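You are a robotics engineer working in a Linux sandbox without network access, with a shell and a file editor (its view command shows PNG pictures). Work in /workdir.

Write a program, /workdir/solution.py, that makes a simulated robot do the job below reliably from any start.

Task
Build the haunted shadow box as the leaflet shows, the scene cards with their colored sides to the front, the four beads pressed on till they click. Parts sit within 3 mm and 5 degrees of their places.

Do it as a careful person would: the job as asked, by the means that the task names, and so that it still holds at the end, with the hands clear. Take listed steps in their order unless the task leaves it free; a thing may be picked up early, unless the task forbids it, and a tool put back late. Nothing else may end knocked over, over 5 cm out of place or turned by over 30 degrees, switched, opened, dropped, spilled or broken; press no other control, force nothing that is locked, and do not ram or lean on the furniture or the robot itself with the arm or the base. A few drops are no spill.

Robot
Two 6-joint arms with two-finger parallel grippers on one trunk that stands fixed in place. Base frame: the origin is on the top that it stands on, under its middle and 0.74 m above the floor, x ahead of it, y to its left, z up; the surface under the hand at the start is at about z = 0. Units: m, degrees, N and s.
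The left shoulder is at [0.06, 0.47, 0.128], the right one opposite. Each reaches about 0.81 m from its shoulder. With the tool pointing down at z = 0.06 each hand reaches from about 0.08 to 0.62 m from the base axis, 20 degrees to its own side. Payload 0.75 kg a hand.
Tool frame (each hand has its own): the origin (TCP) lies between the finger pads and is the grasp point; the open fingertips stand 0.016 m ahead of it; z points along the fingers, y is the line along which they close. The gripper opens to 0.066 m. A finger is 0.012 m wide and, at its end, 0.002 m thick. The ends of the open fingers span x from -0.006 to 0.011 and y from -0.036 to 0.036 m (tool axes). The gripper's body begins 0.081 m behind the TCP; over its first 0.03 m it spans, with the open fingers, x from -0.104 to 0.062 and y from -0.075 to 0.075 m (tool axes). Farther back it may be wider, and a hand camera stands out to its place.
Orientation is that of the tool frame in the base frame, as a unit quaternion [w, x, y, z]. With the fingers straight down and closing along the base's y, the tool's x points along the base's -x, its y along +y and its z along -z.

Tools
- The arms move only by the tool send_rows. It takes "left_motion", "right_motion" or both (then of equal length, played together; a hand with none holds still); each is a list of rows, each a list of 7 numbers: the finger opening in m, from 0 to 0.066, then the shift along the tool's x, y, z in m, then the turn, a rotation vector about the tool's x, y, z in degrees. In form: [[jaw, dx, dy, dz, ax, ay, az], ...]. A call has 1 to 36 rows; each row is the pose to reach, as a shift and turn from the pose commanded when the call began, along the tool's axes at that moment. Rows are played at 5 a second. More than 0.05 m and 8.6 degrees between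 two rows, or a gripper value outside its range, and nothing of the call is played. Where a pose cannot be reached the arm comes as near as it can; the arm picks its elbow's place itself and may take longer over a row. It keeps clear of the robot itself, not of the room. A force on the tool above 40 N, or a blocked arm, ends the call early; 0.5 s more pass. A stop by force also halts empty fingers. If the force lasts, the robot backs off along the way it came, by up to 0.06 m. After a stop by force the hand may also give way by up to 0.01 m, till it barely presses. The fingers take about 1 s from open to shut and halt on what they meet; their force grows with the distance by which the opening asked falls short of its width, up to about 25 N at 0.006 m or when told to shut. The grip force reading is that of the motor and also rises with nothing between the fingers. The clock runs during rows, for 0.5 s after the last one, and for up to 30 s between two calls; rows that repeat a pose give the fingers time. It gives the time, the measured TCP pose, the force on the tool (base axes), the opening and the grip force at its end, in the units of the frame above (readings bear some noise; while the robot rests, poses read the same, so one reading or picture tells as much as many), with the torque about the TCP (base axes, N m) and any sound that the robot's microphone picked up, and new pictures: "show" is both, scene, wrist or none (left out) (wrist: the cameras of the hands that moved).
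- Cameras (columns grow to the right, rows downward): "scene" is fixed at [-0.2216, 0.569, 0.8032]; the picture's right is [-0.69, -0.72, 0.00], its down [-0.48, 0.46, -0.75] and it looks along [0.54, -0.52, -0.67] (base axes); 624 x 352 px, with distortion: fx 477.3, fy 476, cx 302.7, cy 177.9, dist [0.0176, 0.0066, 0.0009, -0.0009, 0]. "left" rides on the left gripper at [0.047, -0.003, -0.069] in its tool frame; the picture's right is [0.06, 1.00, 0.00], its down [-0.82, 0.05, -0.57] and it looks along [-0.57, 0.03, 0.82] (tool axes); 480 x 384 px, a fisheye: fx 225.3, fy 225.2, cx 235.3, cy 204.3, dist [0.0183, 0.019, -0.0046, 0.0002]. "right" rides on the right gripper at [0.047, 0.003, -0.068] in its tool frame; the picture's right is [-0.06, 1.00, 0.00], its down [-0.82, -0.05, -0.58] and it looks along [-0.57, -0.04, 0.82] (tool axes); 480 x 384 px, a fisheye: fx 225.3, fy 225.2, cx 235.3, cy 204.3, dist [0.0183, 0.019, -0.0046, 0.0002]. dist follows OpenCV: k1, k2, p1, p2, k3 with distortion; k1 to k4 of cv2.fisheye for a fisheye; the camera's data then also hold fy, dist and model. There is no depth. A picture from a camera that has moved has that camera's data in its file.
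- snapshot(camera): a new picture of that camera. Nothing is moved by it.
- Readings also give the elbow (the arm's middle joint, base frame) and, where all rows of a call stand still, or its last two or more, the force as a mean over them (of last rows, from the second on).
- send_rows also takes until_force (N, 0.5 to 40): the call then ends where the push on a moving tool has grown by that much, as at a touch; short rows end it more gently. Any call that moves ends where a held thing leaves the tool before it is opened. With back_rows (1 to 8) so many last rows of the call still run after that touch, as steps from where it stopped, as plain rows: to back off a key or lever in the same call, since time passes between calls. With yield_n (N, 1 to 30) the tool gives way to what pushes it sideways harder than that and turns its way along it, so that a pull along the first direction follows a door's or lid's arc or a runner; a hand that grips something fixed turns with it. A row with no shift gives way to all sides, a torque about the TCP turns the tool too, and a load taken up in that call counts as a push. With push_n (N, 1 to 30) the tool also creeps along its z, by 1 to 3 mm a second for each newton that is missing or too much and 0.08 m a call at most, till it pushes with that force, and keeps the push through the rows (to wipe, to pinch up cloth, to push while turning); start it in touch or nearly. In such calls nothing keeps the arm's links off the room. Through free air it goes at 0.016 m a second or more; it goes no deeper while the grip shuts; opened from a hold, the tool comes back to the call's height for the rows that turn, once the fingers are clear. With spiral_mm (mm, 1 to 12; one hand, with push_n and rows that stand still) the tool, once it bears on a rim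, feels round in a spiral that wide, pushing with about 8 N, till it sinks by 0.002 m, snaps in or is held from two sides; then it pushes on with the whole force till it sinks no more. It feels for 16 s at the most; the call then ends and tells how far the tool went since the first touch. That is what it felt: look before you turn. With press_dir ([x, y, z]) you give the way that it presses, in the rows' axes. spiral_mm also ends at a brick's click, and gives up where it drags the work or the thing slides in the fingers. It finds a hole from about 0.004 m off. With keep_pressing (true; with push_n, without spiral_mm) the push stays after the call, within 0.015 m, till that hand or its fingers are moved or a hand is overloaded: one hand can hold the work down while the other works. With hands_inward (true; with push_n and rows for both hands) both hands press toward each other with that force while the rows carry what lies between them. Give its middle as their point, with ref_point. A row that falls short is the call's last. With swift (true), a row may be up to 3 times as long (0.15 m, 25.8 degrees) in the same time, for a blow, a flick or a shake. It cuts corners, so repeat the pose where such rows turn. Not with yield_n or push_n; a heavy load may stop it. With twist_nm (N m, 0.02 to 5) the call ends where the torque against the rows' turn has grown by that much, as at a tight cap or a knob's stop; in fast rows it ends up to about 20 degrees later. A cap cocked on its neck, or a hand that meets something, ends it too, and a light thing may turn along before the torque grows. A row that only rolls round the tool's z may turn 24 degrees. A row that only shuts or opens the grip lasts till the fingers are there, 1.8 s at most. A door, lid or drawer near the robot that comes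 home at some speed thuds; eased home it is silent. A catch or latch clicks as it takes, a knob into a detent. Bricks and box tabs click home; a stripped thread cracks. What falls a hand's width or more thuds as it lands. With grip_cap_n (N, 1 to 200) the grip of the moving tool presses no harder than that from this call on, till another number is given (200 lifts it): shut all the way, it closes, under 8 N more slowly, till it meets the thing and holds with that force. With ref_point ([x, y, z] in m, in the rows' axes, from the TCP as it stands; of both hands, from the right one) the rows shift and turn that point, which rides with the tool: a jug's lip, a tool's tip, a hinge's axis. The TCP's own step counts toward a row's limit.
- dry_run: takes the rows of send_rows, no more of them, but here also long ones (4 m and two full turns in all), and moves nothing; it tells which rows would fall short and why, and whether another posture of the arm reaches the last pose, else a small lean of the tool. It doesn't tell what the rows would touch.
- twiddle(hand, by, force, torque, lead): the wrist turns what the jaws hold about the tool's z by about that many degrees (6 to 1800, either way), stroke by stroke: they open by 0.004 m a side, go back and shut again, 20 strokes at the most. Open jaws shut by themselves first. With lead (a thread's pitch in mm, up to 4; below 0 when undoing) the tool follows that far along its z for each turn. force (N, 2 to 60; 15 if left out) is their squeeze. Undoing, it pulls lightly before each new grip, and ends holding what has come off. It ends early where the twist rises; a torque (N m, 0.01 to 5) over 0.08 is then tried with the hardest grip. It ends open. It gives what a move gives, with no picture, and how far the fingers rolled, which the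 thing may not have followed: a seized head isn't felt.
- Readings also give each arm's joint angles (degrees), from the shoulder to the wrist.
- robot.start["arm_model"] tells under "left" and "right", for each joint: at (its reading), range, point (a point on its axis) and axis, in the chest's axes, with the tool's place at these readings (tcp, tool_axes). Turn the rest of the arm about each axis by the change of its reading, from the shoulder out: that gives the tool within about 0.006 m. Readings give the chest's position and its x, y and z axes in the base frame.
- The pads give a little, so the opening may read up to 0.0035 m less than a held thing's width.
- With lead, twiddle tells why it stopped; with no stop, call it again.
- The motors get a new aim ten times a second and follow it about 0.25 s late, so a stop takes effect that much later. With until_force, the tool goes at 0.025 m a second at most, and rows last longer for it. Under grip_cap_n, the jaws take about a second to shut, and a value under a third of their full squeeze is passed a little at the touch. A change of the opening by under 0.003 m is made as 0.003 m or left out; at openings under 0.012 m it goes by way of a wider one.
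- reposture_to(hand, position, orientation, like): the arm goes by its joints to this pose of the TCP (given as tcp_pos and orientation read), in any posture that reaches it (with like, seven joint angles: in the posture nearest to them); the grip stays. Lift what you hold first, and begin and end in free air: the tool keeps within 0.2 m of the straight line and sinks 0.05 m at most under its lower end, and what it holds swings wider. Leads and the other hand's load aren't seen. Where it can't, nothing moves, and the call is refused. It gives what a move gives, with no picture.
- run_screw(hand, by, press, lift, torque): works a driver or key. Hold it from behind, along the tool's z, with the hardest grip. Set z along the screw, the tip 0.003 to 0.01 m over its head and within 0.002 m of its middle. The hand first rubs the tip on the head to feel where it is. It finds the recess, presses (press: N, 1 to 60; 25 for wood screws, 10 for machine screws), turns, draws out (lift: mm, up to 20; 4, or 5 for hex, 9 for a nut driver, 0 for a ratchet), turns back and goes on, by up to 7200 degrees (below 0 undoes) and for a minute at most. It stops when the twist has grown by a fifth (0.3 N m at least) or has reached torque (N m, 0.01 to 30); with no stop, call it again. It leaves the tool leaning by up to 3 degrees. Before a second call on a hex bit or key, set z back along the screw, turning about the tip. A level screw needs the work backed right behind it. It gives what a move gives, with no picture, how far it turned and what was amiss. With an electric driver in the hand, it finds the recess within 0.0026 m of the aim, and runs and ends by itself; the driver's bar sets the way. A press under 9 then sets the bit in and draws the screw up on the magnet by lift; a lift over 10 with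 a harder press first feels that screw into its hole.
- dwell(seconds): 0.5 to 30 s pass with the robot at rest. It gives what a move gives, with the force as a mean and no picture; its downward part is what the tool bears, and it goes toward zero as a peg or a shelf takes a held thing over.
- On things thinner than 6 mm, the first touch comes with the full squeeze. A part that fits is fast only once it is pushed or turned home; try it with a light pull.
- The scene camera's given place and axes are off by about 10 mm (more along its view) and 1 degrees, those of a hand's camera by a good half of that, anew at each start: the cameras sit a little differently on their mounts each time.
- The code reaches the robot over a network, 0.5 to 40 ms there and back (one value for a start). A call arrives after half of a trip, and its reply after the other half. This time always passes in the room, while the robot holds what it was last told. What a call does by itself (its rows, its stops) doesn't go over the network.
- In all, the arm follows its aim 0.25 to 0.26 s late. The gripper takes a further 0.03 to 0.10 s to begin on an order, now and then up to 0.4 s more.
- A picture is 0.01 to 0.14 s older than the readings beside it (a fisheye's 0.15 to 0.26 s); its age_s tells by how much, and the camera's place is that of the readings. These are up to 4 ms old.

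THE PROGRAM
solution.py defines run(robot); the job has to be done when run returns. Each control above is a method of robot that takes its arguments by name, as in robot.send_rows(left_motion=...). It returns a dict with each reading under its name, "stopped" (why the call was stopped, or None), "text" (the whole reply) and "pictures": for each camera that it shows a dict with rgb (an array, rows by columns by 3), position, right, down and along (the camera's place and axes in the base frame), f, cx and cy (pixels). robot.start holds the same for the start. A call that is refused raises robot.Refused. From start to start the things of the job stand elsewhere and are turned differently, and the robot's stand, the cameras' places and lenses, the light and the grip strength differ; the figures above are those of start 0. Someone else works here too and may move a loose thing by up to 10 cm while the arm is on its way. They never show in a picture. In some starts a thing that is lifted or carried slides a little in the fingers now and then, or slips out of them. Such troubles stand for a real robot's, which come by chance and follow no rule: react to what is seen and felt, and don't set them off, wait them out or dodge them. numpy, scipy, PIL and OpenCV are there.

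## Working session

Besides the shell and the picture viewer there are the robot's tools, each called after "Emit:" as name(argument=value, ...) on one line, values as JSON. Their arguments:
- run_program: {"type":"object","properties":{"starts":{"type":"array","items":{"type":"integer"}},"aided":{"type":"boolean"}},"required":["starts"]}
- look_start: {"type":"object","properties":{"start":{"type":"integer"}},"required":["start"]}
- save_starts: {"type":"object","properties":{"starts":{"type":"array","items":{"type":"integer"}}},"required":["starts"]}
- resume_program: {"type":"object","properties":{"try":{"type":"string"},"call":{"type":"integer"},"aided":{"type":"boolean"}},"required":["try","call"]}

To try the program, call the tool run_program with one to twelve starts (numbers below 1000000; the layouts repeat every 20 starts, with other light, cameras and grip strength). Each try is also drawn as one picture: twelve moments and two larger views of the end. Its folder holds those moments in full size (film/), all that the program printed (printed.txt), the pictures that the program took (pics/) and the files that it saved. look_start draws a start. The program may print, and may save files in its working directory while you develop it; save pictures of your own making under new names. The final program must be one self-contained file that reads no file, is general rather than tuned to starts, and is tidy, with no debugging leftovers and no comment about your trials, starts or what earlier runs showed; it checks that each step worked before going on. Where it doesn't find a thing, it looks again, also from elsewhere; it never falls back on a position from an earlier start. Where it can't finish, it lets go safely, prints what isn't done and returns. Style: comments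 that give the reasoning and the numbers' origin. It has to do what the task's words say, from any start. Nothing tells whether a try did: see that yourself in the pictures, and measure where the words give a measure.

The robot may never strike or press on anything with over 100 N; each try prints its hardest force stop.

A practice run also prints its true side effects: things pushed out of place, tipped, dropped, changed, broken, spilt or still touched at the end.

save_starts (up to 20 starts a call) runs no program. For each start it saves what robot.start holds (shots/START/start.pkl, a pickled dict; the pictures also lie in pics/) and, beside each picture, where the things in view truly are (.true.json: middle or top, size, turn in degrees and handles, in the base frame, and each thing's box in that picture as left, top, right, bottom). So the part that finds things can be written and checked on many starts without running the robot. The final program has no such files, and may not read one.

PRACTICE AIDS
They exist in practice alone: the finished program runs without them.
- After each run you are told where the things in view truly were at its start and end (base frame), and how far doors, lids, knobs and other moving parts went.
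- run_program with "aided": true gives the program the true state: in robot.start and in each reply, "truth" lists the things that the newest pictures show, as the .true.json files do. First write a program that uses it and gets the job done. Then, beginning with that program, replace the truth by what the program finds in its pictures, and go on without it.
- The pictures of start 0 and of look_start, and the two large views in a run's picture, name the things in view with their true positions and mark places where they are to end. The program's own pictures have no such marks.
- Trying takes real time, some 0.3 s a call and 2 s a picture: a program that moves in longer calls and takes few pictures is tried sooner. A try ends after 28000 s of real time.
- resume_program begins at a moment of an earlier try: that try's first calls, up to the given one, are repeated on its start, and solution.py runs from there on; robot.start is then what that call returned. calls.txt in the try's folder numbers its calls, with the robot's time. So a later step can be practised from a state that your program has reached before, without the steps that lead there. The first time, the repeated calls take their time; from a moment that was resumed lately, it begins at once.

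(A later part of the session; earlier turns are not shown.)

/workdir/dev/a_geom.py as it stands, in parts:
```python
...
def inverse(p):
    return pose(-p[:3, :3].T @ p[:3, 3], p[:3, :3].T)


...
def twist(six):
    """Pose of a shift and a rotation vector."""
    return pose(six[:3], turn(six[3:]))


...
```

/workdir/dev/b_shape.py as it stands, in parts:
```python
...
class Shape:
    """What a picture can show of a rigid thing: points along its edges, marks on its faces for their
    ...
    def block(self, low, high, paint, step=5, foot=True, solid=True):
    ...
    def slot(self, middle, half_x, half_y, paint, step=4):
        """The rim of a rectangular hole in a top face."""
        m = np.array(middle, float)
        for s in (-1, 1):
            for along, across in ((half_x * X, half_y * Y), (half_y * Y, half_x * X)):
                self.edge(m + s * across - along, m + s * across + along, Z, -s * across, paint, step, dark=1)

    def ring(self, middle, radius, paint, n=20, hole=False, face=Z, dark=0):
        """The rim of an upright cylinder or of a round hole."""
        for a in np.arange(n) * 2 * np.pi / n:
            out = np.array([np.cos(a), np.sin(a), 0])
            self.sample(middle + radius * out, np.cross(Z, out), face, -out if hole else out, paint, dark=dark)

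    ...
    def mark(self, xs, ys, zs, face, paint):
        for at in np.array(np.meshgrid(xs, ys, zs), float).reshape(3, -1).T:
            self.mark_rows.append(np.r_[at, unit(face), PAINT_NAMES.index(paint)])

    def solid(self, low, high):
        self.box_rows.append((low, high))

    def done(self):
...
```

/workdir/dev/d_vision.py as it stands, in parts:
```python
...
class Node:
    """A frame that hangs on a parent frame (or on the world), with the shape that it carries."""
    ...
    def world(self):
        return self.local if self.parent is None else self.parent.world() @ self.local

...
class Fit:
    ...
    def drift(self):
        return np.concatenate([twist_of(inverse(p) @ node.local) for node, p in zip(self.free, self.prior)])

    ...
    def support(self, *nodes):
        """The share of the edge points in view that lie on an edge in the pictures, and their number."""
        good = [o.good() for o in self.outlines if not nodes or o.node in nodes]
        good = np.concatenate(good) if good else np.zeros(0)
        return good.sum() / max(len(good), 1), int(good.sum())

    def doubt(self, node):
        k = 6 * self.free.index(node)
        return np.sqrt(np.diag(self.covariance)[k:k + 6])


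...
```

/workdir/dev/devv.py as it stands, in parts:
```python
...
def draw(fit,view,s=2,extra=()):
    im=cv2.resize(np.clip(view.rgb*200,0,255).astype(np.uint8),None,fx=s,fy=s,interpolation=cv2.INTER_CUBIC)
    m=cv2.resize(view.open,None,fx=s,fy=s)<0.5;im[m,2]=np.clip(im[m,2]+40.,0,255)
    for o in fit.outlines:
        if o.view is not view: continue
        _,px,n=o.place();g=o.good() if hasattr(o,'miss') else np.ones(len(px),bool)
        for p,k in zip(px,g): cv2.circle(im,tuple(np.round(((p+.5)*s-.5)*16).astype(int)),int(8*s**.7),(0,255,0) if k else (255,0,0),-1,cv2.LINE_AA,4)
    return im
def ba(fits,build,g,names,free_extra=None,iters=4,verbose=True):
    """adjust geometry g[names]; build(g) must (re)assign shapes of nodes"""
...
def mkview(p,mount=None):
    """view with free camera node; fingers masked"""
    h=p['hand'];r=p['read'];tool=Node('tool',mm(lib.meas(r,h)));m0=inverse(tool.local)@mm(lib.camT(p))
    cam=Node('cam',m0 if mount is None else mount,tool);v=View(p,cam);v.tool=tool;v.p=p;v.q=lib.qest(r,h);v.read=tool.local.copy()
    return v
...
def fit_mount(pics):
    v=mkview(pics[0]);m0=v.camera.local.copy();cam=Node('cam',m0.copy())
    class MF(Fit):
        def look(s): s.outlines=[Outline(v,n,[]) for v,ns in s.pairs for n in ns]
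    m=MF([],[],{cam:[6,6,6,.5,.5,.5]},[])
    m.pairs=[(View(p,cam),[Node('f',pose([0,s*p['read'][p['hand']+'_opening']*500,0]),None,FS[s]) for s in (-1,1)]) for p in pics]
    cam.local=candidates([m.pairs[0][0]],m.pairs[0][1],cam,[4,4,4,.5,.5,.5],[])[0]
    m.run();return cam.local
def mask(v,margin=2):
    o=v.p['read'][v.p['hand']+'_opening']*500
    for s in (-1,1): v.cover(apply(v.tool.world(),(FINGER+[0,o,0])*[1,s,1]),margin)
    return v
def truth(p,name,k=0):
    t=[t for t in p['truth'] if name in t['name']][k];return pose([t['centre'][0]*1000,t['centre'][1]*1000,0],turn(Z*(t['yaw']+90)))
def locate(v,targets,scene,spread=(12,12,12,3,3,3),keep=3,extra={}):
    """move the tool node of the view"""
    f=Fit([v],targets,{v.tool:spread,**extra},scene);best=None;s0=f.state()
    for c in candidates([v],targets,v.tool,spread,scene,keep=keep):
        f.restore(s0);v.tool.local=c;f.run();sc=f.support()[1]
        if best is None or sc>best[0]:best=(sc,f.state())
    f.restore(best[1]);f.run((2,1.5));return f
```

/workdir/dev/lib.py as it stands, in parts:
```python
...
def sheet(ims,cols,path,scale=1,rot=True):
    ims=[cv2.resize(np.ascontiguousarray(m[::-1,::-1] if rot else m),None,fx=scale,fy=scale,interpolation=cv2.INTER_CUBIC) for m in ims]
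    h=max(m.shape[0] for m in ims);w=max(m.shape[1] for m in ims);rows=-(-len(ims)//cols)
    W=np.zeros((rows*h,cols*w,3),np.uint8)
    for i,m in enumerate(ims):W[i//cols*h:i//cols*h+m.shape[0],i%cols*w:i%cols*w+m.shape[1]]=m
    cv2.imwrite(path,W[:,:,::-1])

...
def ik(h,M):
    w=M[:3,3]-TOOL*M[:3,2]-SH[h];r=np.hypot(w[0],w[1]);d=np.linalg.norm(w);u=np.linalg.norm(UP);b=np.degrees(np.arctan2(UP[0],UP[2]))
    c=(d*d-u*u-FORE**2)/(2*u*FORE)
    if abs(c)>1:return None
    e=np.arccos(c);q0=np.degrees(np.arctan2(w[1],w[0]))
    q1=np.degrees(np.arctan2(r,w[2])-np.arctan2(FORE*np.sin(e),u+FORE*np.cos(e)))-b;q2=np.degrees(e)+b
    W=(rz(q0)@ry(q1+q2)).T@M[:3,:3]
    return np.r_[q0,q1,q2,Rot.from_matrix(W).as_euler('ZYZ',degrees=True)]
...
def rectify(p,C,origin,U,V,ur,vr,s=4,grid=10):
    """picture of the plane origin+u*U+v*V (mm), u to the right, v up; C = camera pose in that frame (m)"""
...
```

View /workdir/v/a.png

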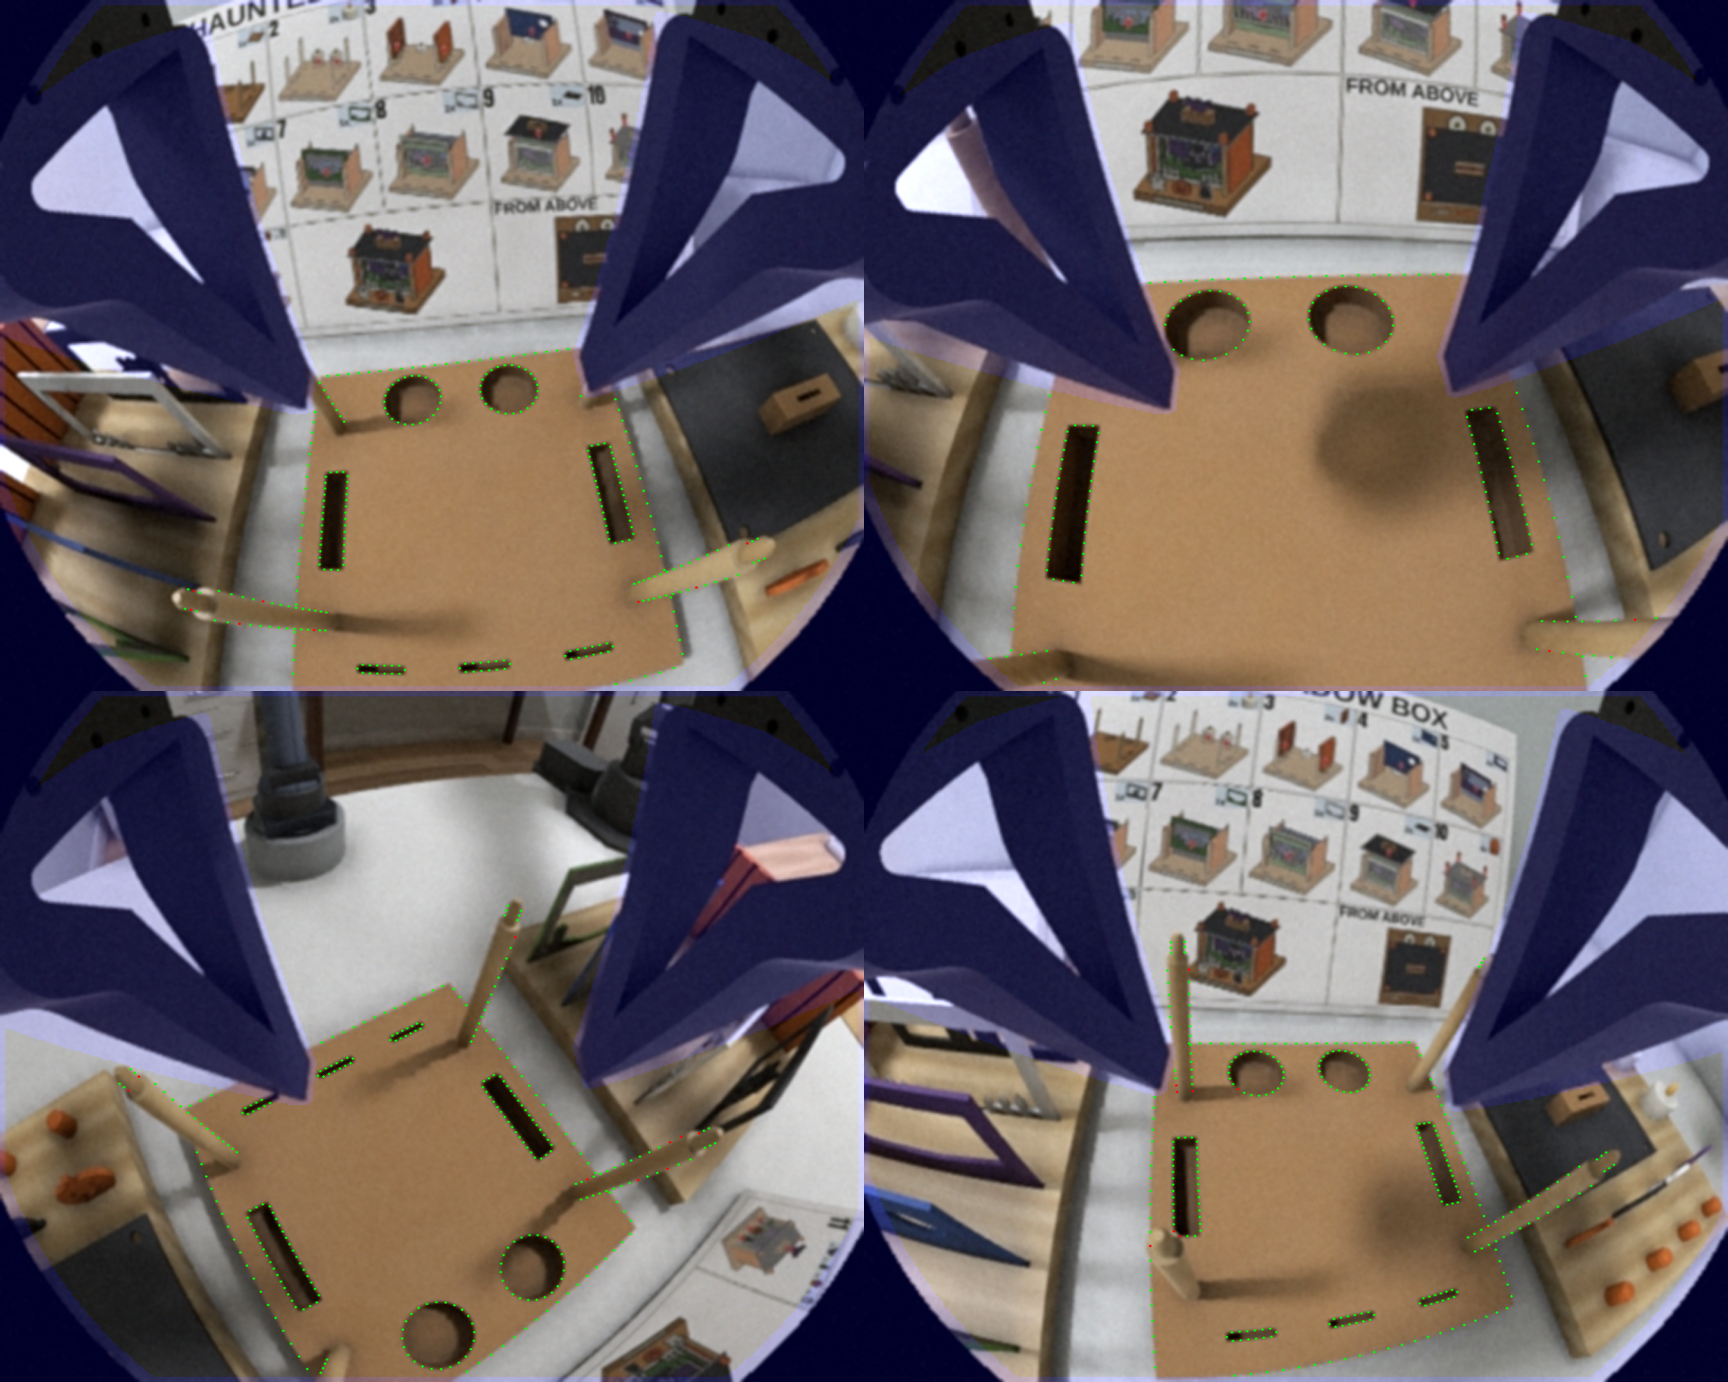

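```bash
cd /workdir/dev; cat > t_bias.py <<'EOF'
from devv import *
D=pickle.load(open('/tmp/bias.pkl','rb'))
np.set_printoptions(precision=2,suppress=True,linewidth=200)
for st in (0,7,9):
  for h in ('right','left'):
    rows=[d for d in D if d[0][0]==st and d[1]==h]
    print(st,h)
    for tag,_,q,read,true,cov,sup in rows:
        M=true.copy();M[:3,3]/=1000;qt=lib.ik(h,M);Mr=read.copy();Mr[:3,3]/=1000;q=lib.ik(h,Mr)
        d=(qt-q+180)%360-180
        print('  ',tag[1],q.round(0),d)
EOF
python t_bias.py
```

```text
0 right
   0 [57. 22. 68.  0. 82. 57.] [ 1.35 -0.15  1.17 -2.44 -1.85 -2.22]
   1 [54. 14. 80.  0. 78. -6.] [ 1.35 -0.09  1.07 -2.31 -1.84 -2.21]
   2 [62. 24. 66. -0. 92. 62.] [ 1.32  0.05  0.89 -2.31 -1.57 -2.4 ]
   3 [53. 22. 72.  0. 68. 53.] [ 1.31 -0.01  0.98 -2.47 -1.72 -2.03]
   4 [57. 30. 68. -0. 84. 57.] [ 1.27  0.19  0.68 -2.4  -1.5  -2.18]
   5 [55. 34. 64. -0. 83. 55.] [ 1.26  0.19  0.64 -2.47 -1.44 -2.22]
   6 [59. 29. 73. -0. 79. 59.] [ 1.27  0.25  0.67 -2.42 -1.58 -2.01]
   7 [58. 23. 68. -0. 82. 58.] [ 1.33 -0.01  1.02 -2.42 -1.78 -2.27]
   8 [ 58.  23.  67.  -0.  82. -32.] [ 1.24  0.1   0.82 -2.18 -1.51 -2.35]
   9 [ 58.  23.  67.  -0.  82. -92.] [ 1.13  0.35  0.33 -2.08 -1.02 -2.43]
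   10 [  47.   23.   70.    0.   79. -102.] [ 1.14  0.35  0.29 -2.14 -1.02 -2.35]
   11 [ 46.  27.  62.  -0.  92. -44.] [ 1.05  0.14  0.6  -1.94 -1.29 -2.62]
   12 [59. 11. 87.  0. 84. -1.] [ 1.44  0.28  0.45 -2.37 -1.27 -2.13]
   13 [59. 11. 87.  0. 84. 59.] [ 1.36  0.16  0.69 -2.35 -1.56 -2.16]
   14 [ 63.  23.  69.   0.  89. 133.] [ 1.41  0.52  0.26 -2.59 -1.11 -2.04]
   15 [ 52.  18.  78.   0.  86. 123.] [ 1.4   0.27  0.49 -2.51 -1.35 -2.04]
   16 [69.  8. 87. -0. 86. 70.] [ 1.53  0.21  0.83 -2.43 -1.67 -1.93]
   17 [72. 13. 96. -0. 62. 72.] [ 1.39  0.32  0.71 -2.66 -1.63 -1.91]
   18 [72. 22. 92. -0. 67. 72.] [ 1.21  0.56  0.44 -2.39 -1.38 -2.15]
   19 [ 68. -11. 124.   0.  39.  48.] [ 1.77  0.31  0.87 -3.5  -1.88 -0.84]
0 left
   28 [-60.  28.  58.  -0.  80. -60.] [-1.92  0.23  0.09  4.33 -1.1   5.24]
   29 [-59.  23.  68.  -0.  76.  11.] [-1.77  0.22  0.06  4.06 -1.    5.45]
   30 [-63.  24.  64.  -0.  78. -63.] [-1.93  0.21  0.18  4.35 -1.29  5.12]
   31 [-64.  27.  63.  -0.  92.   5.] [-1.74  0.35 -0.05  3.79 -1.14  5.36]
   32 [-52.  40.  40.  -0. 101.  18.] [-1.68 -0.06  0.61  3.86 -1.24  5.48]
   33 [-52.  41.  39.  -0. 102.  88.] [-1.65  0.03  0.56  3.79 -1.25  5.47]
   34 [-65.  22.  67.  -0.  92. -65.] [-1.92  0.64 -0.71  4.   -0.56  5.11]
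   35 [-74.  -4. 101.  -0.  84. -74.] [-2.13  0.6  -0.35  3.84 -1.13  4.87]
7 right
   0 [62. 19. 71.  0. 81. 62.] [ 0.45 -1.25  1.97  0.59 -3.43  2.48]
   1 [60. 12. 83. -0. 77.  0.] [ 0.33 -1.1   1.63  0.94 -3.34  2.25]
   2 [68. 22. 69.  0. 91. 68.] [ 0.71 -0.81  1.25  0.41 -3.09  2.71]
   3 [58. 19. 77. -0. 66. 58.] [ 0.37 -1.11  1.78  0.59 -3.34  2.51]
   4 [62. 28. 71. -0. 83. 62.] [ 0.56 -0.87  1.44  0.59 -3.16  2.57]
   5 [60. 32. 69.  0. 82. 60.] [ 0.48 -1.03  1.81  0.65 -3.36  2.49]
   6 [65. 28. 76.  0. 78. 64.] [ 0.61 -0.81  1.4   0.55 -3.31  2.63]
   7 [63. 21. 71.  0. 81. 63.] [ 0.5  -1.05  1.66  0.47 -3.28  2.65]
   8 [ 63.  20.  71.   0.  81. -27.] [ 0.27 -1.1   1.71  1.04 -3.31  2.22]
   9 [ 63.  20.  71.  -0.  81. -87.] [ 0.27 -0.77  1.21  1.07 -2.88  2.29]
   10 [ 53.  20.  76.   0.  77. -97.] [ 0.19 -0.85  1.44  1.12 -2.87  2.1 ]
   11 [ 52.  22.  70.  -0.  89. -39.] [ 0.18 -1.09  1.85  1.14 -3.27  2.02]
   12 [66. 10. 88.  0. 84.  6.] [ 0.59 -0.85  1.14  0.8  -3.1   2.46]
   13 [66.  9. 89. -0. 83. 66.] [ 0.59 -0.81  1.16  0.72 -3.02  2.52]
   14 [ 69.  22.  71.   0.  89. 139.] [ 0.54 -0.62  0.96  0.64 -2.74  2.69]
   15 [ 59.  15.  81.   0.  86. 129.] [ 0.57 -0.73  1.13  0.5  -2.78  2.61]
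   16 [76.  8. 87.  0. 86. 77.] [ 0.69 -0.78  0.99  0.59 -3.    2.56]
   17 [78. 13. 96.  0. 62. 77.] [ 0.81 -0.52  0.73  0.36 -2.96  2.94]
   18 [78. 22. 91.  0. 68. 78.] [ 0.78 -0.49  0.82  0.53 -3.11  2.71]
   19 [ 76. -10. 123.  -1.  39.  57.] [ 1.23 -0.61  0.87 -0.55 -3.09  4.02]
7 left
   28 [-64.  20.  72.   0.  75. -64.] [ 0.03  0.    0.51  0.08 -0.27  0.99]
   29 [-63.  16.  78.   0.  73.   7.] [ 0.14 -0.19  0.86 -0.11 -0.71  1.12]
   30 [-67.  18.  75.   0.  74. -67.] [-0.03 -0.1   0.71  0.18 -0.49  0.83]
   31 [-69.  20.  74.   0.  88.   0.] [ 0.18 -0.14  0.83 -0.07 -0.6   1.2 ]
   32 [-55.  29.  59.   0.  93.  14.] [ 0.16 -0.01  0.49 -0.03 -0.45  1.03]
   33 [-55.  29.  59.   0.  93.  84.] [ 0.26  0.31  0.08 -0.26 -0.13  1.14]
   34 [-70.  16.  77.   0.  89. -70.] [-0.06 -0.04  0.53  0.25 -0.25  0.85]
9 right
   0 [56. 26. 60.  0. 85. 56.] [ 2.42 -0.29  1.4  -4.35 -3.84  1.11]
   1 [54. 18. 74. -0. 80. -6.] [ 2.46 -0.48  1.68 -4.17 -4.12  1.1 ]
   2 [61. 28. 59. -0. 94. 61.] [ 2.41  0.04  0.92 -4.12 -3.75  1.01]
   3 [52. 26. 66.  0. 70. 52.] [ 2.33 -0.56  1.85 -4.54 -4.21  1.01]
   4 [56. 34. 60.  0. 87. 56.] [ 2.35 -0.15  1.25 -4.25 -3.85  1.  ]
   5 [54. 39. 55.  0. 87. 54.] [ 2.21 -0.21  1.38 -4.18 -3.87  0.89]
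   6 [58. 34. 66.  0. 82. 58.] [ 2.32 -0.    1.12 -4.19 -3.91  1.03]
   7 [57. 27. 61.  0. 85. 56.] [ 2.44 -0.27  1.38 -4.38 -3.92  1.17]
   8 [ 57.  27.  61.  -0.  85. -34.] [ 2.34  0.01  0.94 -4.14 -3.4   0.87]
   9 [ 57.  27.  60.   0.  85. -94.] [ 2.32 -0.02  0.95 -4.18 -3.41  1.14]
   10 [  47.   28.   63.   -0.   81. -103.] [ 2.26 -0.37  1.47 -4.15 -3.62  1.01]
   11 [ 46.  32.  55.   0.  95. -45.] [ 2.17 -0.66  1.96 -3.84 -3.92  0.77]
   12 [57. 15. 83.  0. 85. -3.] [ 2.52  0.    0.94 -3.94 -3.86  1.12]
   13 [57. 14. 83.  0. 85. 57.] [ 2.57  0.03  0.87 -4.06 -3.63  1.2 ]
   14 [ 62.  27.  63.   0.  92. 132.] [ 2.54  0.26  0.59 -4.4  -3.46  1.18]
   15 [ 52.  22.  71.   0.  89. 122.] [ 2.52 -0.15  1.13 -4.26 -3.61  1.22]
   16 [67. 12. 83.  0. 88. 68.] [ 2.78  0.4   0.46 -4.18 -3.61  1.46]
   17 [69. 15. 92.  0. 64. 70.] [ 2.62  0.52  0.27 -4.68 -3.46  1.47]
   18 [70. 25. 88.  0. 69. 70.] [ 2.42  0.63  0.21 -4.22 -3.57  1.27]
   19 [ 67.  -8. 120.  -0.  39.  47.] [ 3.43  0.51  0.59 -6.62 -3.84  3.86]
9 left
   28 [-58.  28.  58.   0.  81. -58.] [ 1.33 -1.06  2.06 -3.42 -1.23  0.26]
   29 [-57.  23.  67.   0.  77.  13.] [ 1.51 -0.8   1.58 -3.78 -1.02  0.34]
   30 [-61.  24.  64.   0.  78. -61.] [ 1.32 -0.98  1.9  -3.43 -1.07  0.21]
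   31 [-62.  27.  63.  -0.  92.   8.] [ 1.42 -1.03  2.11 -3.49 -1.37  0.25]
   32 [-50.  43.  34.   0. 104.  20.] [ 1.51 -1.34  2.68 -3.7  -1.45  0.29]
   33 [-50.  43.  35.   0. 103.  90.] [ 1.55 -0.7   1.59 -3.77 -0.66  0.35]
   34 [-63.  22.  68.   0.  92. -63.] [ 1.29 -0.96  1.75 -3.28 -0.98  0.15]
   35 [-71.  -4. 102.   0.  84. -71.] [ 1.03 -0.62  0.84 -3.22 -0.23 -0.36]
```

```bash
cd /workdir/dev; cat > t_tray.py <<'EOF'
from devv import *
g=dict(rx=70,ry=92,rt=4,hx=9,hy=30,ht=26,sa=2.3,sb=12.3,px=60,py=80,hr=4,
 tx0=-170,tx1=80,ty0=-165,ty1=100,c0x=-26,c0y=-136,c1x=42,c1y=-136,cr=18,ch=20,bx=-149,b0=56,b1=-4,b2=-64,b3=-124,br=8,bh=15,fx=-98)
def tray(g):
    s=Shape()
    s.block((-g['rx'],-g['ry'],19),(g['rx'],g['ry'],19+g['rt']),'slate',8,foot=False)
    s.block((-g['hx'],-g['hy'],19+g['rt']),(g['hx'],g['hy'],19+g['ht']),'brown',4)
    s.slot((0,0,19+g['ht']),g['sa'],g['sb'],'brown')
    for a in (-1,1):
        for b in (-1,1): s.ring(np.array([a*g['px'],b*g['py'],19+g['rt']]),g['hr'],'slate',8,hole=True)
    s.mark([-55,-30,30,55],[-75,-45,0,45,75],[23],Z,'slate');s.mark([0],[-22,22],[45],Z,'brown')
    if g.get('all'):
        s.block((g['tx0'],g['ty0'],0),(g['tx1'],g['ty1'],19),'wood',10,foot=False)
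        for k in '01':
            f=np.array([g['c'+k+'x'],g['c'+k+'y'],19]);s.rod(f,g['ch'],g['cr'],'white',4);s.ring(f+Z*g['ch'],g['cr'],'white');s.solid(f-[13,13,0],f+[13,13,g['ch']])
        for k in '0123':
            f=np.array([g['bx'],g['b'+k],19]);s.rod(f,g['bh'],g['br'],'orange',4);s.ring(f,g['br'],'orange',12,face=-Z)
    return s.done()
if __name__=='__main__':
    log=pickle.load(open(f'../runs/007_start0/log.pkl','rb'))
    M=fit_mount(log[:1]);fits=[];nodes=[]
    for i in range(0,20):
        p=log[i]
        try: n=Node('base',truth(p,'roof'),None,tray(g))
        except IndexError: continue
        v=mask(mkview(p,M));f=locate(v,[n],[n]);f.tag=i;print(i,np.round(f.support(),2),f.drift(),f.doubt(v.tool))
        if f.support()[0]>.4 and f.support()[1]>50:fits.append(f);nodes.append(n)
    def build(g):
        s=tray(g)
        for n in nodes:n.shape=s
    ba(fits,build,g,'ry rt hx hy ht sa sb px py hr'.split(),iters=6)
    ims=[]
    for f in (fits[0],fits[3]):
        v=f.views[0];C=inverse(f.targets[0].local)@v.camera.world();C[:3,3]/=1000
        ims.append(lib.rectify(v.p,C,(0,0,19),(0,-1,0),(1,0,0),(-120,190),(-190,100),s=2.8))
    lib.sheet(ims,2,'../v/b.png',1,False)
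    lib.sheet([draw(fits[i],fits[i].views[0]) for i in (0,3,8,10)],2,'../v/a.png',.9)
EOF
time python t_tray.py
```

```text
0 [  0.8 119. ] [-0.96  1.1  -0.67  1.31 -1.89 -3.56] [1.1  1.35 0.72 0.38 0.33 0.23]
1 [  0.82 117.  ] [-0.88  1.1  -0.52  1.25 -1.9  -4.08] [0.43 0.67 0.42 0.25 0.19 0.19]
2 [  0.72 118.  ] [-0.45  1.23 -0.65  1.12 -1.84 -4.17] [0.24 0.33 0.17 0.17 0.16 0.1 ]
3 [  0.75 101.  ] [-1.85  0.21 -2.26  1.8  -0.82 -4.16] [0.78 0.42 0.59 0.26 0.37 0.18]
4 [ 0.78 64.  ] [-1.86 -0.72  0.61  1.16 -1.9  -4.37] [0.73 0.83 1.23 0.43 0.32 0.26]
5 [  0.79 109.  ] [-1.18  1.2   0.11  0.87 -1.91 -4.35] [0.43 0.7  0.62 0.2  0.19 0.24]
6 [  0.84 129.  ] [-1.01  1.73 -0.83  0.88 -1.84 -4.2 ] [0.7  1.12 0.81 0.17 0.22 0.33]
7 [ 0.8 82. ] [-0.62 -1.53  0.8   0.25 -2.14 -4.36] [1.9  1.15 1.89 0.44 0.34 0.31]
8 [  0.81 118.  ] [-1.06  1.88 -0.37  0.85 -1.8  -4.52] [0.82 1.36 0.97 0.21 0.26 0.37]
9 [ 0.83 84.  ] [-0.07 -1.2  -0.13  2.02  0.09 -4.48] [0.65 0.49 0.61 0.21 0.29 0.18]
10 [  0.84 129.  ] [-0.3   0.37 -0.57  2.03  0.16 -4.31] [0.33 0.44 0.21 0.25 0.18 0.11]
11 [  0.73 103.  ] [ 0.86  1.73 -1.05 -1.03 -2.09 -4.15] [0.49 0.36 0.31 0.21 0.22 0.13]
12 [  0.86 101.  ] [ 1.7  -0.09 -0.89 -2.14  0.24 -4.31] [0.38 0.34 0.19 0.16 0.21 0.1 ]
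13 [ 0.9 35. ] [ 0.39  4.96  2.52  0.39  0.29 -3.7 ] [4.   3.46 4.67 2.39 2.47 0.42]
14 [ 0.84 51.  ] [ 1.23  7.02  1.27  1.16  0.53 -3.71] [3.44 0.96 2.46 0.57 1.78 0.18]
15 [ 0.83 53.  ] [ 2.48  4.05 -1.75 -0.61 -0.02 -3.93] [3.47 0.84 2.36 0.48 1.7  0.18]
16 [ 0.76 73.  ] [ 0.53  1.55 -0.97 -1.95 -1.24 -3.95] [0.98 0.53 1.   0.29 0.41 0.2 ]
17 [ 0.69 86.  ] [ 0.56  1.61 -0.51 -1.78 -0.09 -4.18] [0.62 0.39 0.55 0.21 0.3  0.13]
18 [ 0.69 41.  ] [ 4.63 -4.74 -1.48 -0.16  0.85 -3.74] [4.23 1.81 3.12 0.81 2.33 0.22]
19 [ 0.64 83.  ] [-1.41  0.65  0.43 -1.67 -0.32 -4.6 ] [0.28 0.16 0.27 0.14 0.21 0.13]
rms 0.252 ry=91.95±0.12 rt=4.16±1.70 hx=10.07±0.04 hy=30.09±0.07 ht=26.04±1.70 sa=2.16±0.06 sb=12.38±0.15 px=60.17±0.10 py=80.17±0.12 hr=3.88±0.06
real	0m4.651s
user	0m4.586s
sys	0m0.467s
```

View /workdir/v/b.png

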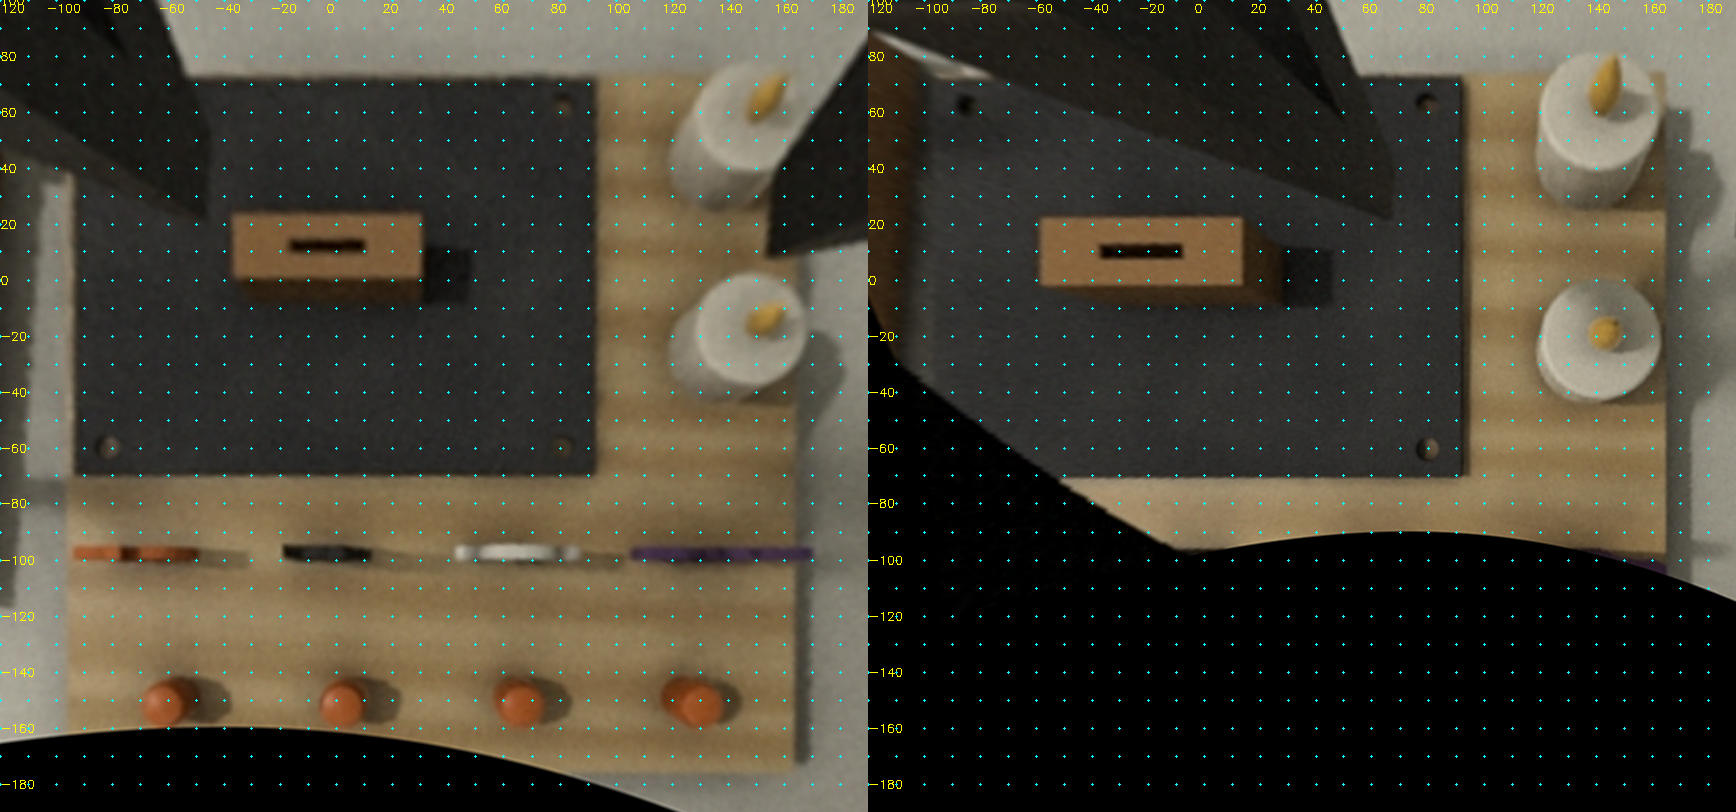

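```bash
cd /workdir/dev; cat > t_tray2.py <<'EOF'
from t_tray import *
g.update(all=1,rt=4,hx=10,hy=30,ht=26,sa=2.2,sb=12.35,hr=3.9,tx0=-176,tx1=74,ty0=-164,ty1=96,ch=25)
log=pickle.load(open(f'../runs/007_start0/log.pkl','rb'))
M=fit_mount(log[:1]);fits=[];nodes=[]
for i in range(0,27):
    p=log[i]
    try: n=Node('base',truth(p,'roof'),None,tray(g))
    except IndexError: continue
    v=mask(mkview(p,M));v.tool.local=v.tool.local@twist([0,1,0,1,-1,-4]);f=locate(v,[n],[n]);f.tag=i;print(i,np.round(f.support(),2),f.drift(),f.doubt(v.tool))
    if f.support()[0]>.4 and f.support()[1]>50:fits.append(f);nodes.append(n)
def build(g):
    s=tray(g)
    for n in nodes:n.shape=s
ba(fits,build,g,'ry rt hx hy sa sb px py hr tx0 tx1 ty0 ty1 c0x c0y c1x c1y cr ch bx b0 b1 b2 b3 br'.split(),iters=6)
ims=[]
for f in fits:
    v=f.views[0];C=inverse(f.targets[0].local)@v.camera.world();print(f.tag,C[:3,3]);C[:3,3]/=1000;v.C=C
pickle.dump({f.tag:(f.views[0].p,f.views[0].C) for f in fits},open('/tmp/trayviews.pkl','wb'))
lib.sheet([draw(fits[i],fits[i].views[0]) for i in (0,4,8,10)],2,'../v/a.png',.9)
EOF
time python t_tray2.py
```

```text
0 [  0.88 260.  ] [-0.54  1.01 -1.    0.65 -0.96  0.36] [0.59 0.7  0.25 0.19 0.17 0.07]
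1 [  0.94 240.  ] [-0.65  0.29 -0.49  0.41 -0.9  -0.07] [0.26 0.31 0.17 0.12 0.11 0.06]
2 [  0.92 213.  ] [-0.31  0.15 -0.54  0.13 -0.92 -0.2 ] [0.18 0.24 0.14 0.12 0.12 0.07]
3 [  0.91 191.  ] [-1.02 -0.81 -1.42  0.61 -0.25 -0.18] [0.29 0.27 0.28 0.16 0.19 0.07]
4 [  0.84 201.  ] [-1.11 -1.86 -0.58  0.32 -0.61 -0.3 ] [0.18 0.26 0.23 0.13 0.11 0.06]
5 [  0.89 210.  ] [-0.31  0.13  0.48 -0.05 -1.1  -0.34] [0.18 0.23 0.21 0.12 0.1  0.06]
6 [  0.84 215.  ] [-1.33 -0.3   0.01 -0.18 -1.01 -0.44] [0.13 0.28 0.38 0.11 0.11 0.07]
7 [  0.78 177.  ] [-2.2  -2.21 -0.51  0.06 -0.85 -0.45] [0.22 0.28 0.48 0.13 0.12 0.08]
8 [  0.79 183.  ] [-1.03  0.69  0.71 -0.29 -1.11 -0.44] [0.2  0.22 0.44 0.12 0.12 0.07]
9 [  0.87 177.  ] [-0.24 -1.68 -0.37  1.03  1.34 -0.42] [0.31 0.3  0.24 0.13 0.13 0.07]
10 [  0.82 213.  ] [-0.66 -1.17 -0.62  0.82  1.38 -0.19] [0.24 0.19 0.16 0.09 0.13 0.05]
11 [  0.92 266.  ] [ 0.4   0.2  -0.57 -2.29 -1.07 -0.2 ] [0.21 0.17 0.13 0.09 0.1  0.05]
12 [  0.92 243.  ] [ 1.37 -1.11 -0.66 -3.25  1.33 -0.32] [0.18 0.23 0.15 0.11 0.1  0.05]
13 [  0.9 157. ] [ 1.01 -0.01 -1.42 -3.38  1.11 -0.14] [0.31 0.31 0.27 0.13 0.19 0.05]
14 [  0.89 177.  ] [ 0.96  0.38 -0.92 -3.3   1.62 -0.23] [0.35 0.37 0.32 0.15 0.18 0.06]
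15 [  0.92 176.  ] [ 1.18  0.23 -0.72 -3.16  1.55 -0.19] [0.36 0.35 0.32 0.14 0.19 0.06]
16 [  0.95 201.  ] [ 0.36  0.47 -0.43 -3.11 -0.38 -0.02] [0.36 0.31 0.2  0.12 0.16 0.06]
17 [  0.94 247.  ] [ 0.18  0.41 -0.59 -2.98  1.06 -0.28] [0.21 0.25 0.19 0.11 0.12 0.05]
18 [  0.92 153.  ] [ 2.43  0.18 -1.49 -2.88  1.88 -0.05] [0.33 0.36 0.33 0.16 0.2  0.06]
19 [  0.89 195.  ] [-1.09 -0.17  0.12 -2.74  0.68 -0.6 ] [0.09 0.13 0.13 0.09 0.08 0.05]
20 [  0.86 178.  ] [-1.44 -0.28 -0.13 -2.69  0.8  -0.68] [0.1  0.1  0.13 0.09 0.09 0.06]
21 [  0.84 162.  ] [-1.96 -0.62  0.41 -2.77  0.83 -0.28] [0.08 0.1  0.13 0.08 0.08 0.05]
22 [  0.85 198.  ] [-0.54  0.17 -0.63 -2.99  1.01  0.3 ] [0.27 0.31 0.24 0.13 0.13 0.06]
23 [  0.79 203.  ] [-0.46 -2.19 -0.49 -1.55 -1.03  0.33] [0.43 0.29 0.21 0.12 0.19 0.07]
24 [  0.6 149. ] [-0.3   2.17 -0.38  1.97 -0.23  0.65] [0.44 0.51 0.33 0.19 0.2  0.09]
25 [  0.83 253.  ] [-0.71 -1.45  0.03 -2.44 -0.45  0.16] [0.37 0.27 0.21 0.11 0.13 0.07]
26 [  0.86 262.  ] [-0.38 -0.42  0.4  -3.07  1.26  0.25] [0.24 0.42 0.22 0.15 0.1  0.07]
rms 0.276 ry=92.05±0.07 rt=3.93±0.08 hx=10.04±0.03 hy=30.07±0.05 sa=2.17±0.04 sb=12.38±0.12 px=60.22±0.07 py=80.20±0.08 hr=3.85±0.04 tx0=-176.51±0.14 tx1=73.93±0.14 ty0=-164.41±0.14 ty1=96.34±0.15 c0x=-26.09±0.10 c0y=-136.37±0.14 c1x=41.98±0.12 c1y=-136.44±0.14 cr=17.86±0.04 ch=25.06±0.18 bx=-149.54±0.12 b0=56.25±0.15 b1=-3.92±0.11 b2=-64.10±0.10 b3=-124.24±0.13 br=7.62±0.03
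0 [-104.98  -25.78  268.35]
1 [-119.6    -4.64  188.88]
2 [-64.46   8.87 164.8 ]
3 [ -51.73 -111.46  173.36]
4 [-167.    -78.79  155.68]
5 [-156.44   38.76  153.02]
6 [-216.16   10.44  135.94]
7 [-238.34  -77.63  127.86]
8 [-234.54   48.66  124.57]
9 [-119.5   -48.33  176.03]
10 [-20.4  -61.14 176.93]
11 [-51.56  29.88 173.37]
12 [  8.81   1.66 180.43]
13 [-40.88 -81.13 183.77]
14 [-38.29 -90.59 192.9 ]
15 [-38.   -94.36 195.52]
16 [-80.97 -17.56 201.97]
17 [  3.07 -95.85 192.12]
18 [-39.38 -97.9  184.73]
19 [  0.77 -87.02 135.14]
20 [-19.57 -88.4  116.89]
21 [ 12.28 -80.18 116.44]
22 [ -10.54 -101.86  197.23]
23 [-64.69 -68.   203.44]
24 [-98.65 -98.77 198.49]
25 [ -3.18  -1.09 221.64]
26 [ 28.69 -34.03 216.56]
real	0m8.950s
user	0m8.686s
sys	0m0.491s
```

View /workdir/v/a.png

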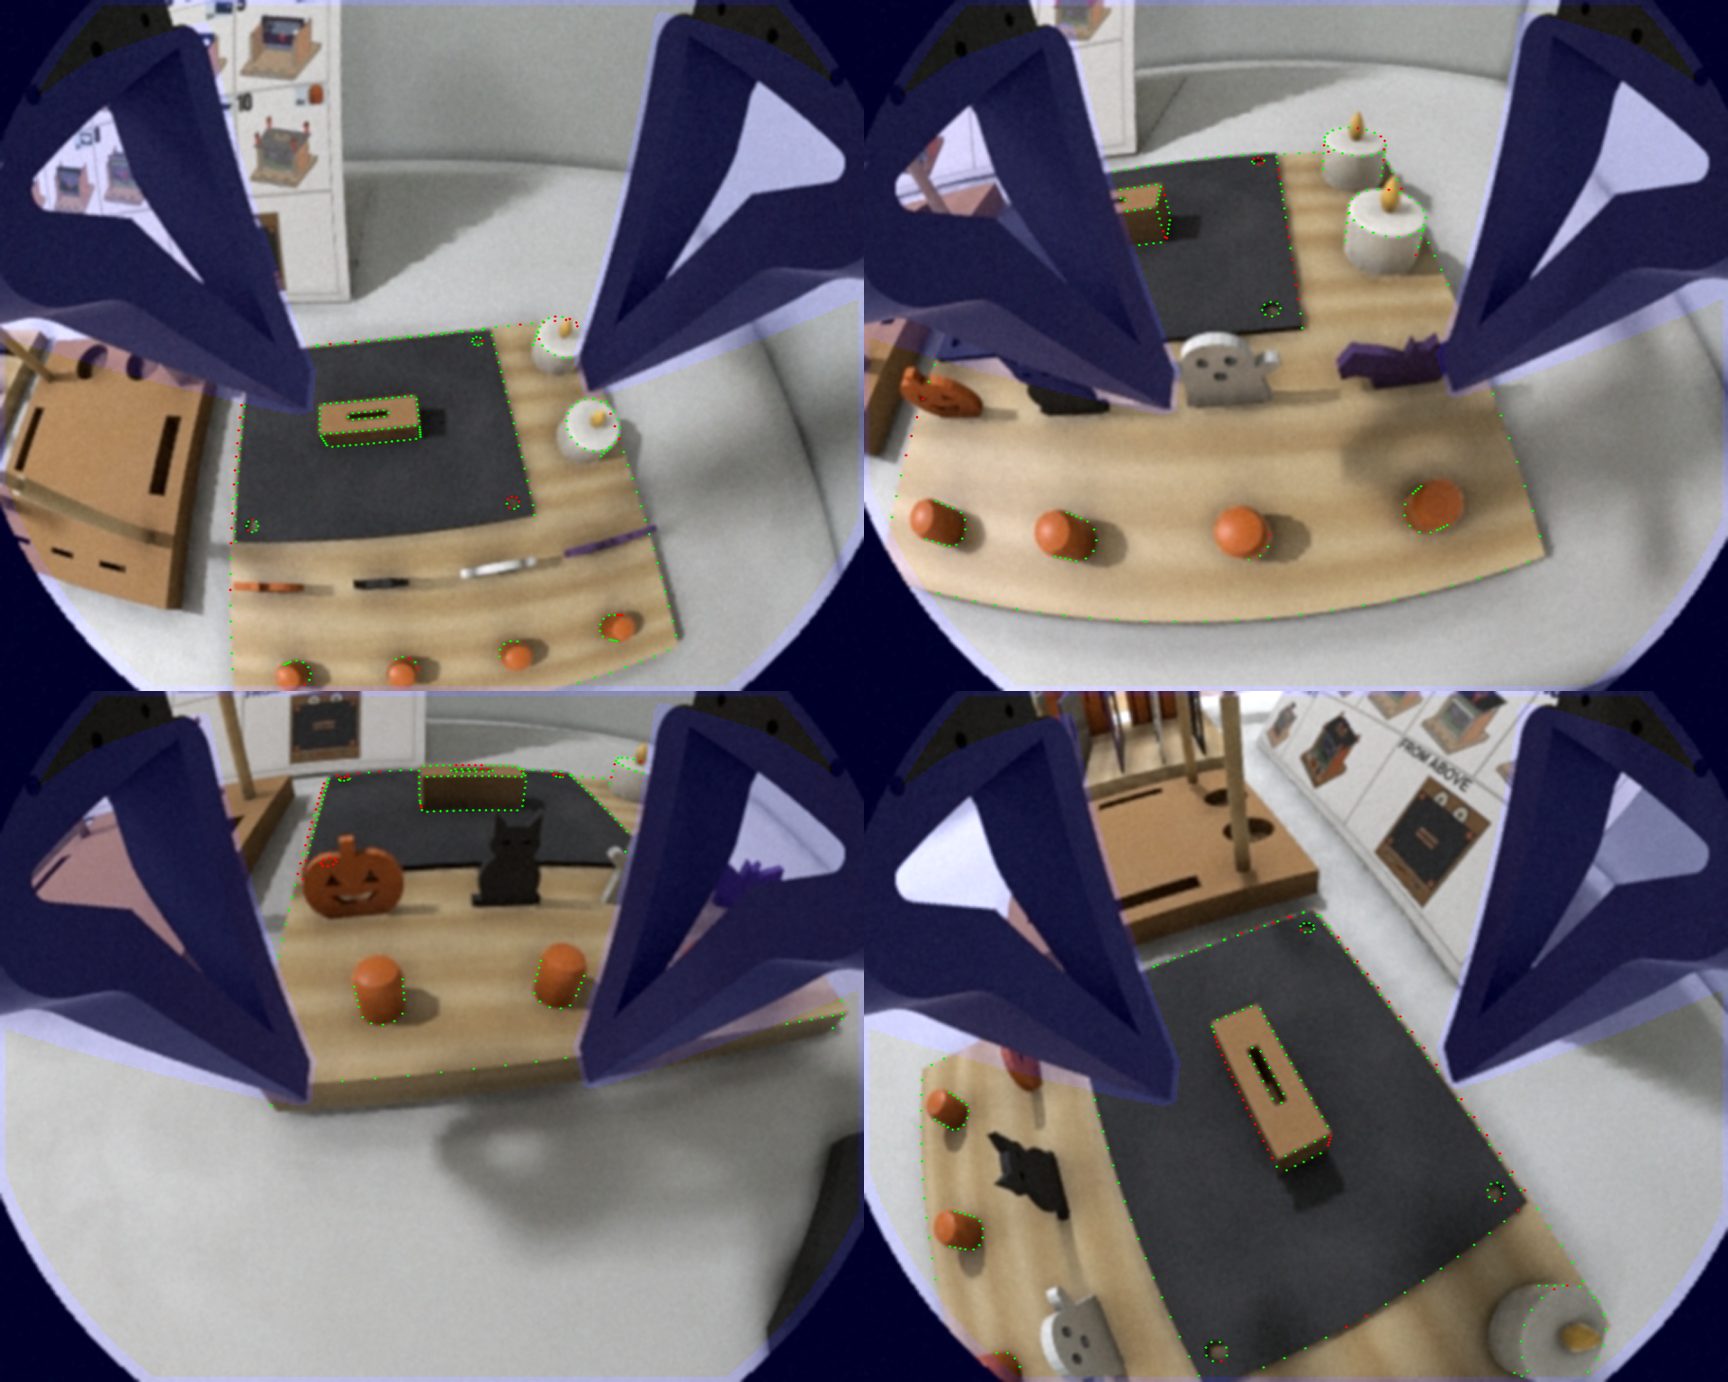

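```bash
cd /workdir/dev; cat > t_fig.py <<'EOF'
from devv import *
V=pickle.load(open('/tmp/trayviews.pkl','rb'))
ims=[]
for k,y in ((8,65),(6,2),(7,-61),(7,-124)):
    p,C=V[k];p=dict(p);p['rgb']=np.clip(255*(p['rgb']/255.)**.6,0,255).astype(np.uint8)
    ims.append(lib.rectify(p,C,(-99.5,y,0),(0,-1,0),(0,0,1),(-36,36),(8,70),s=11,grid=5))
lib.sheet(ims,2,'../v/b.png',1,False)
EOF
python t_fig.py
cat > t_rack.py <<'EOF'
from devv import *
log=pickle.load(open(f'../runs/007_start0/log.pkl','rb'))
lib.sheet([log[i]['rgb'] for i in range(34,49)],4,'../v/a.png',.9)
EOF
python t_rack.py
```

```text
(no output)
```

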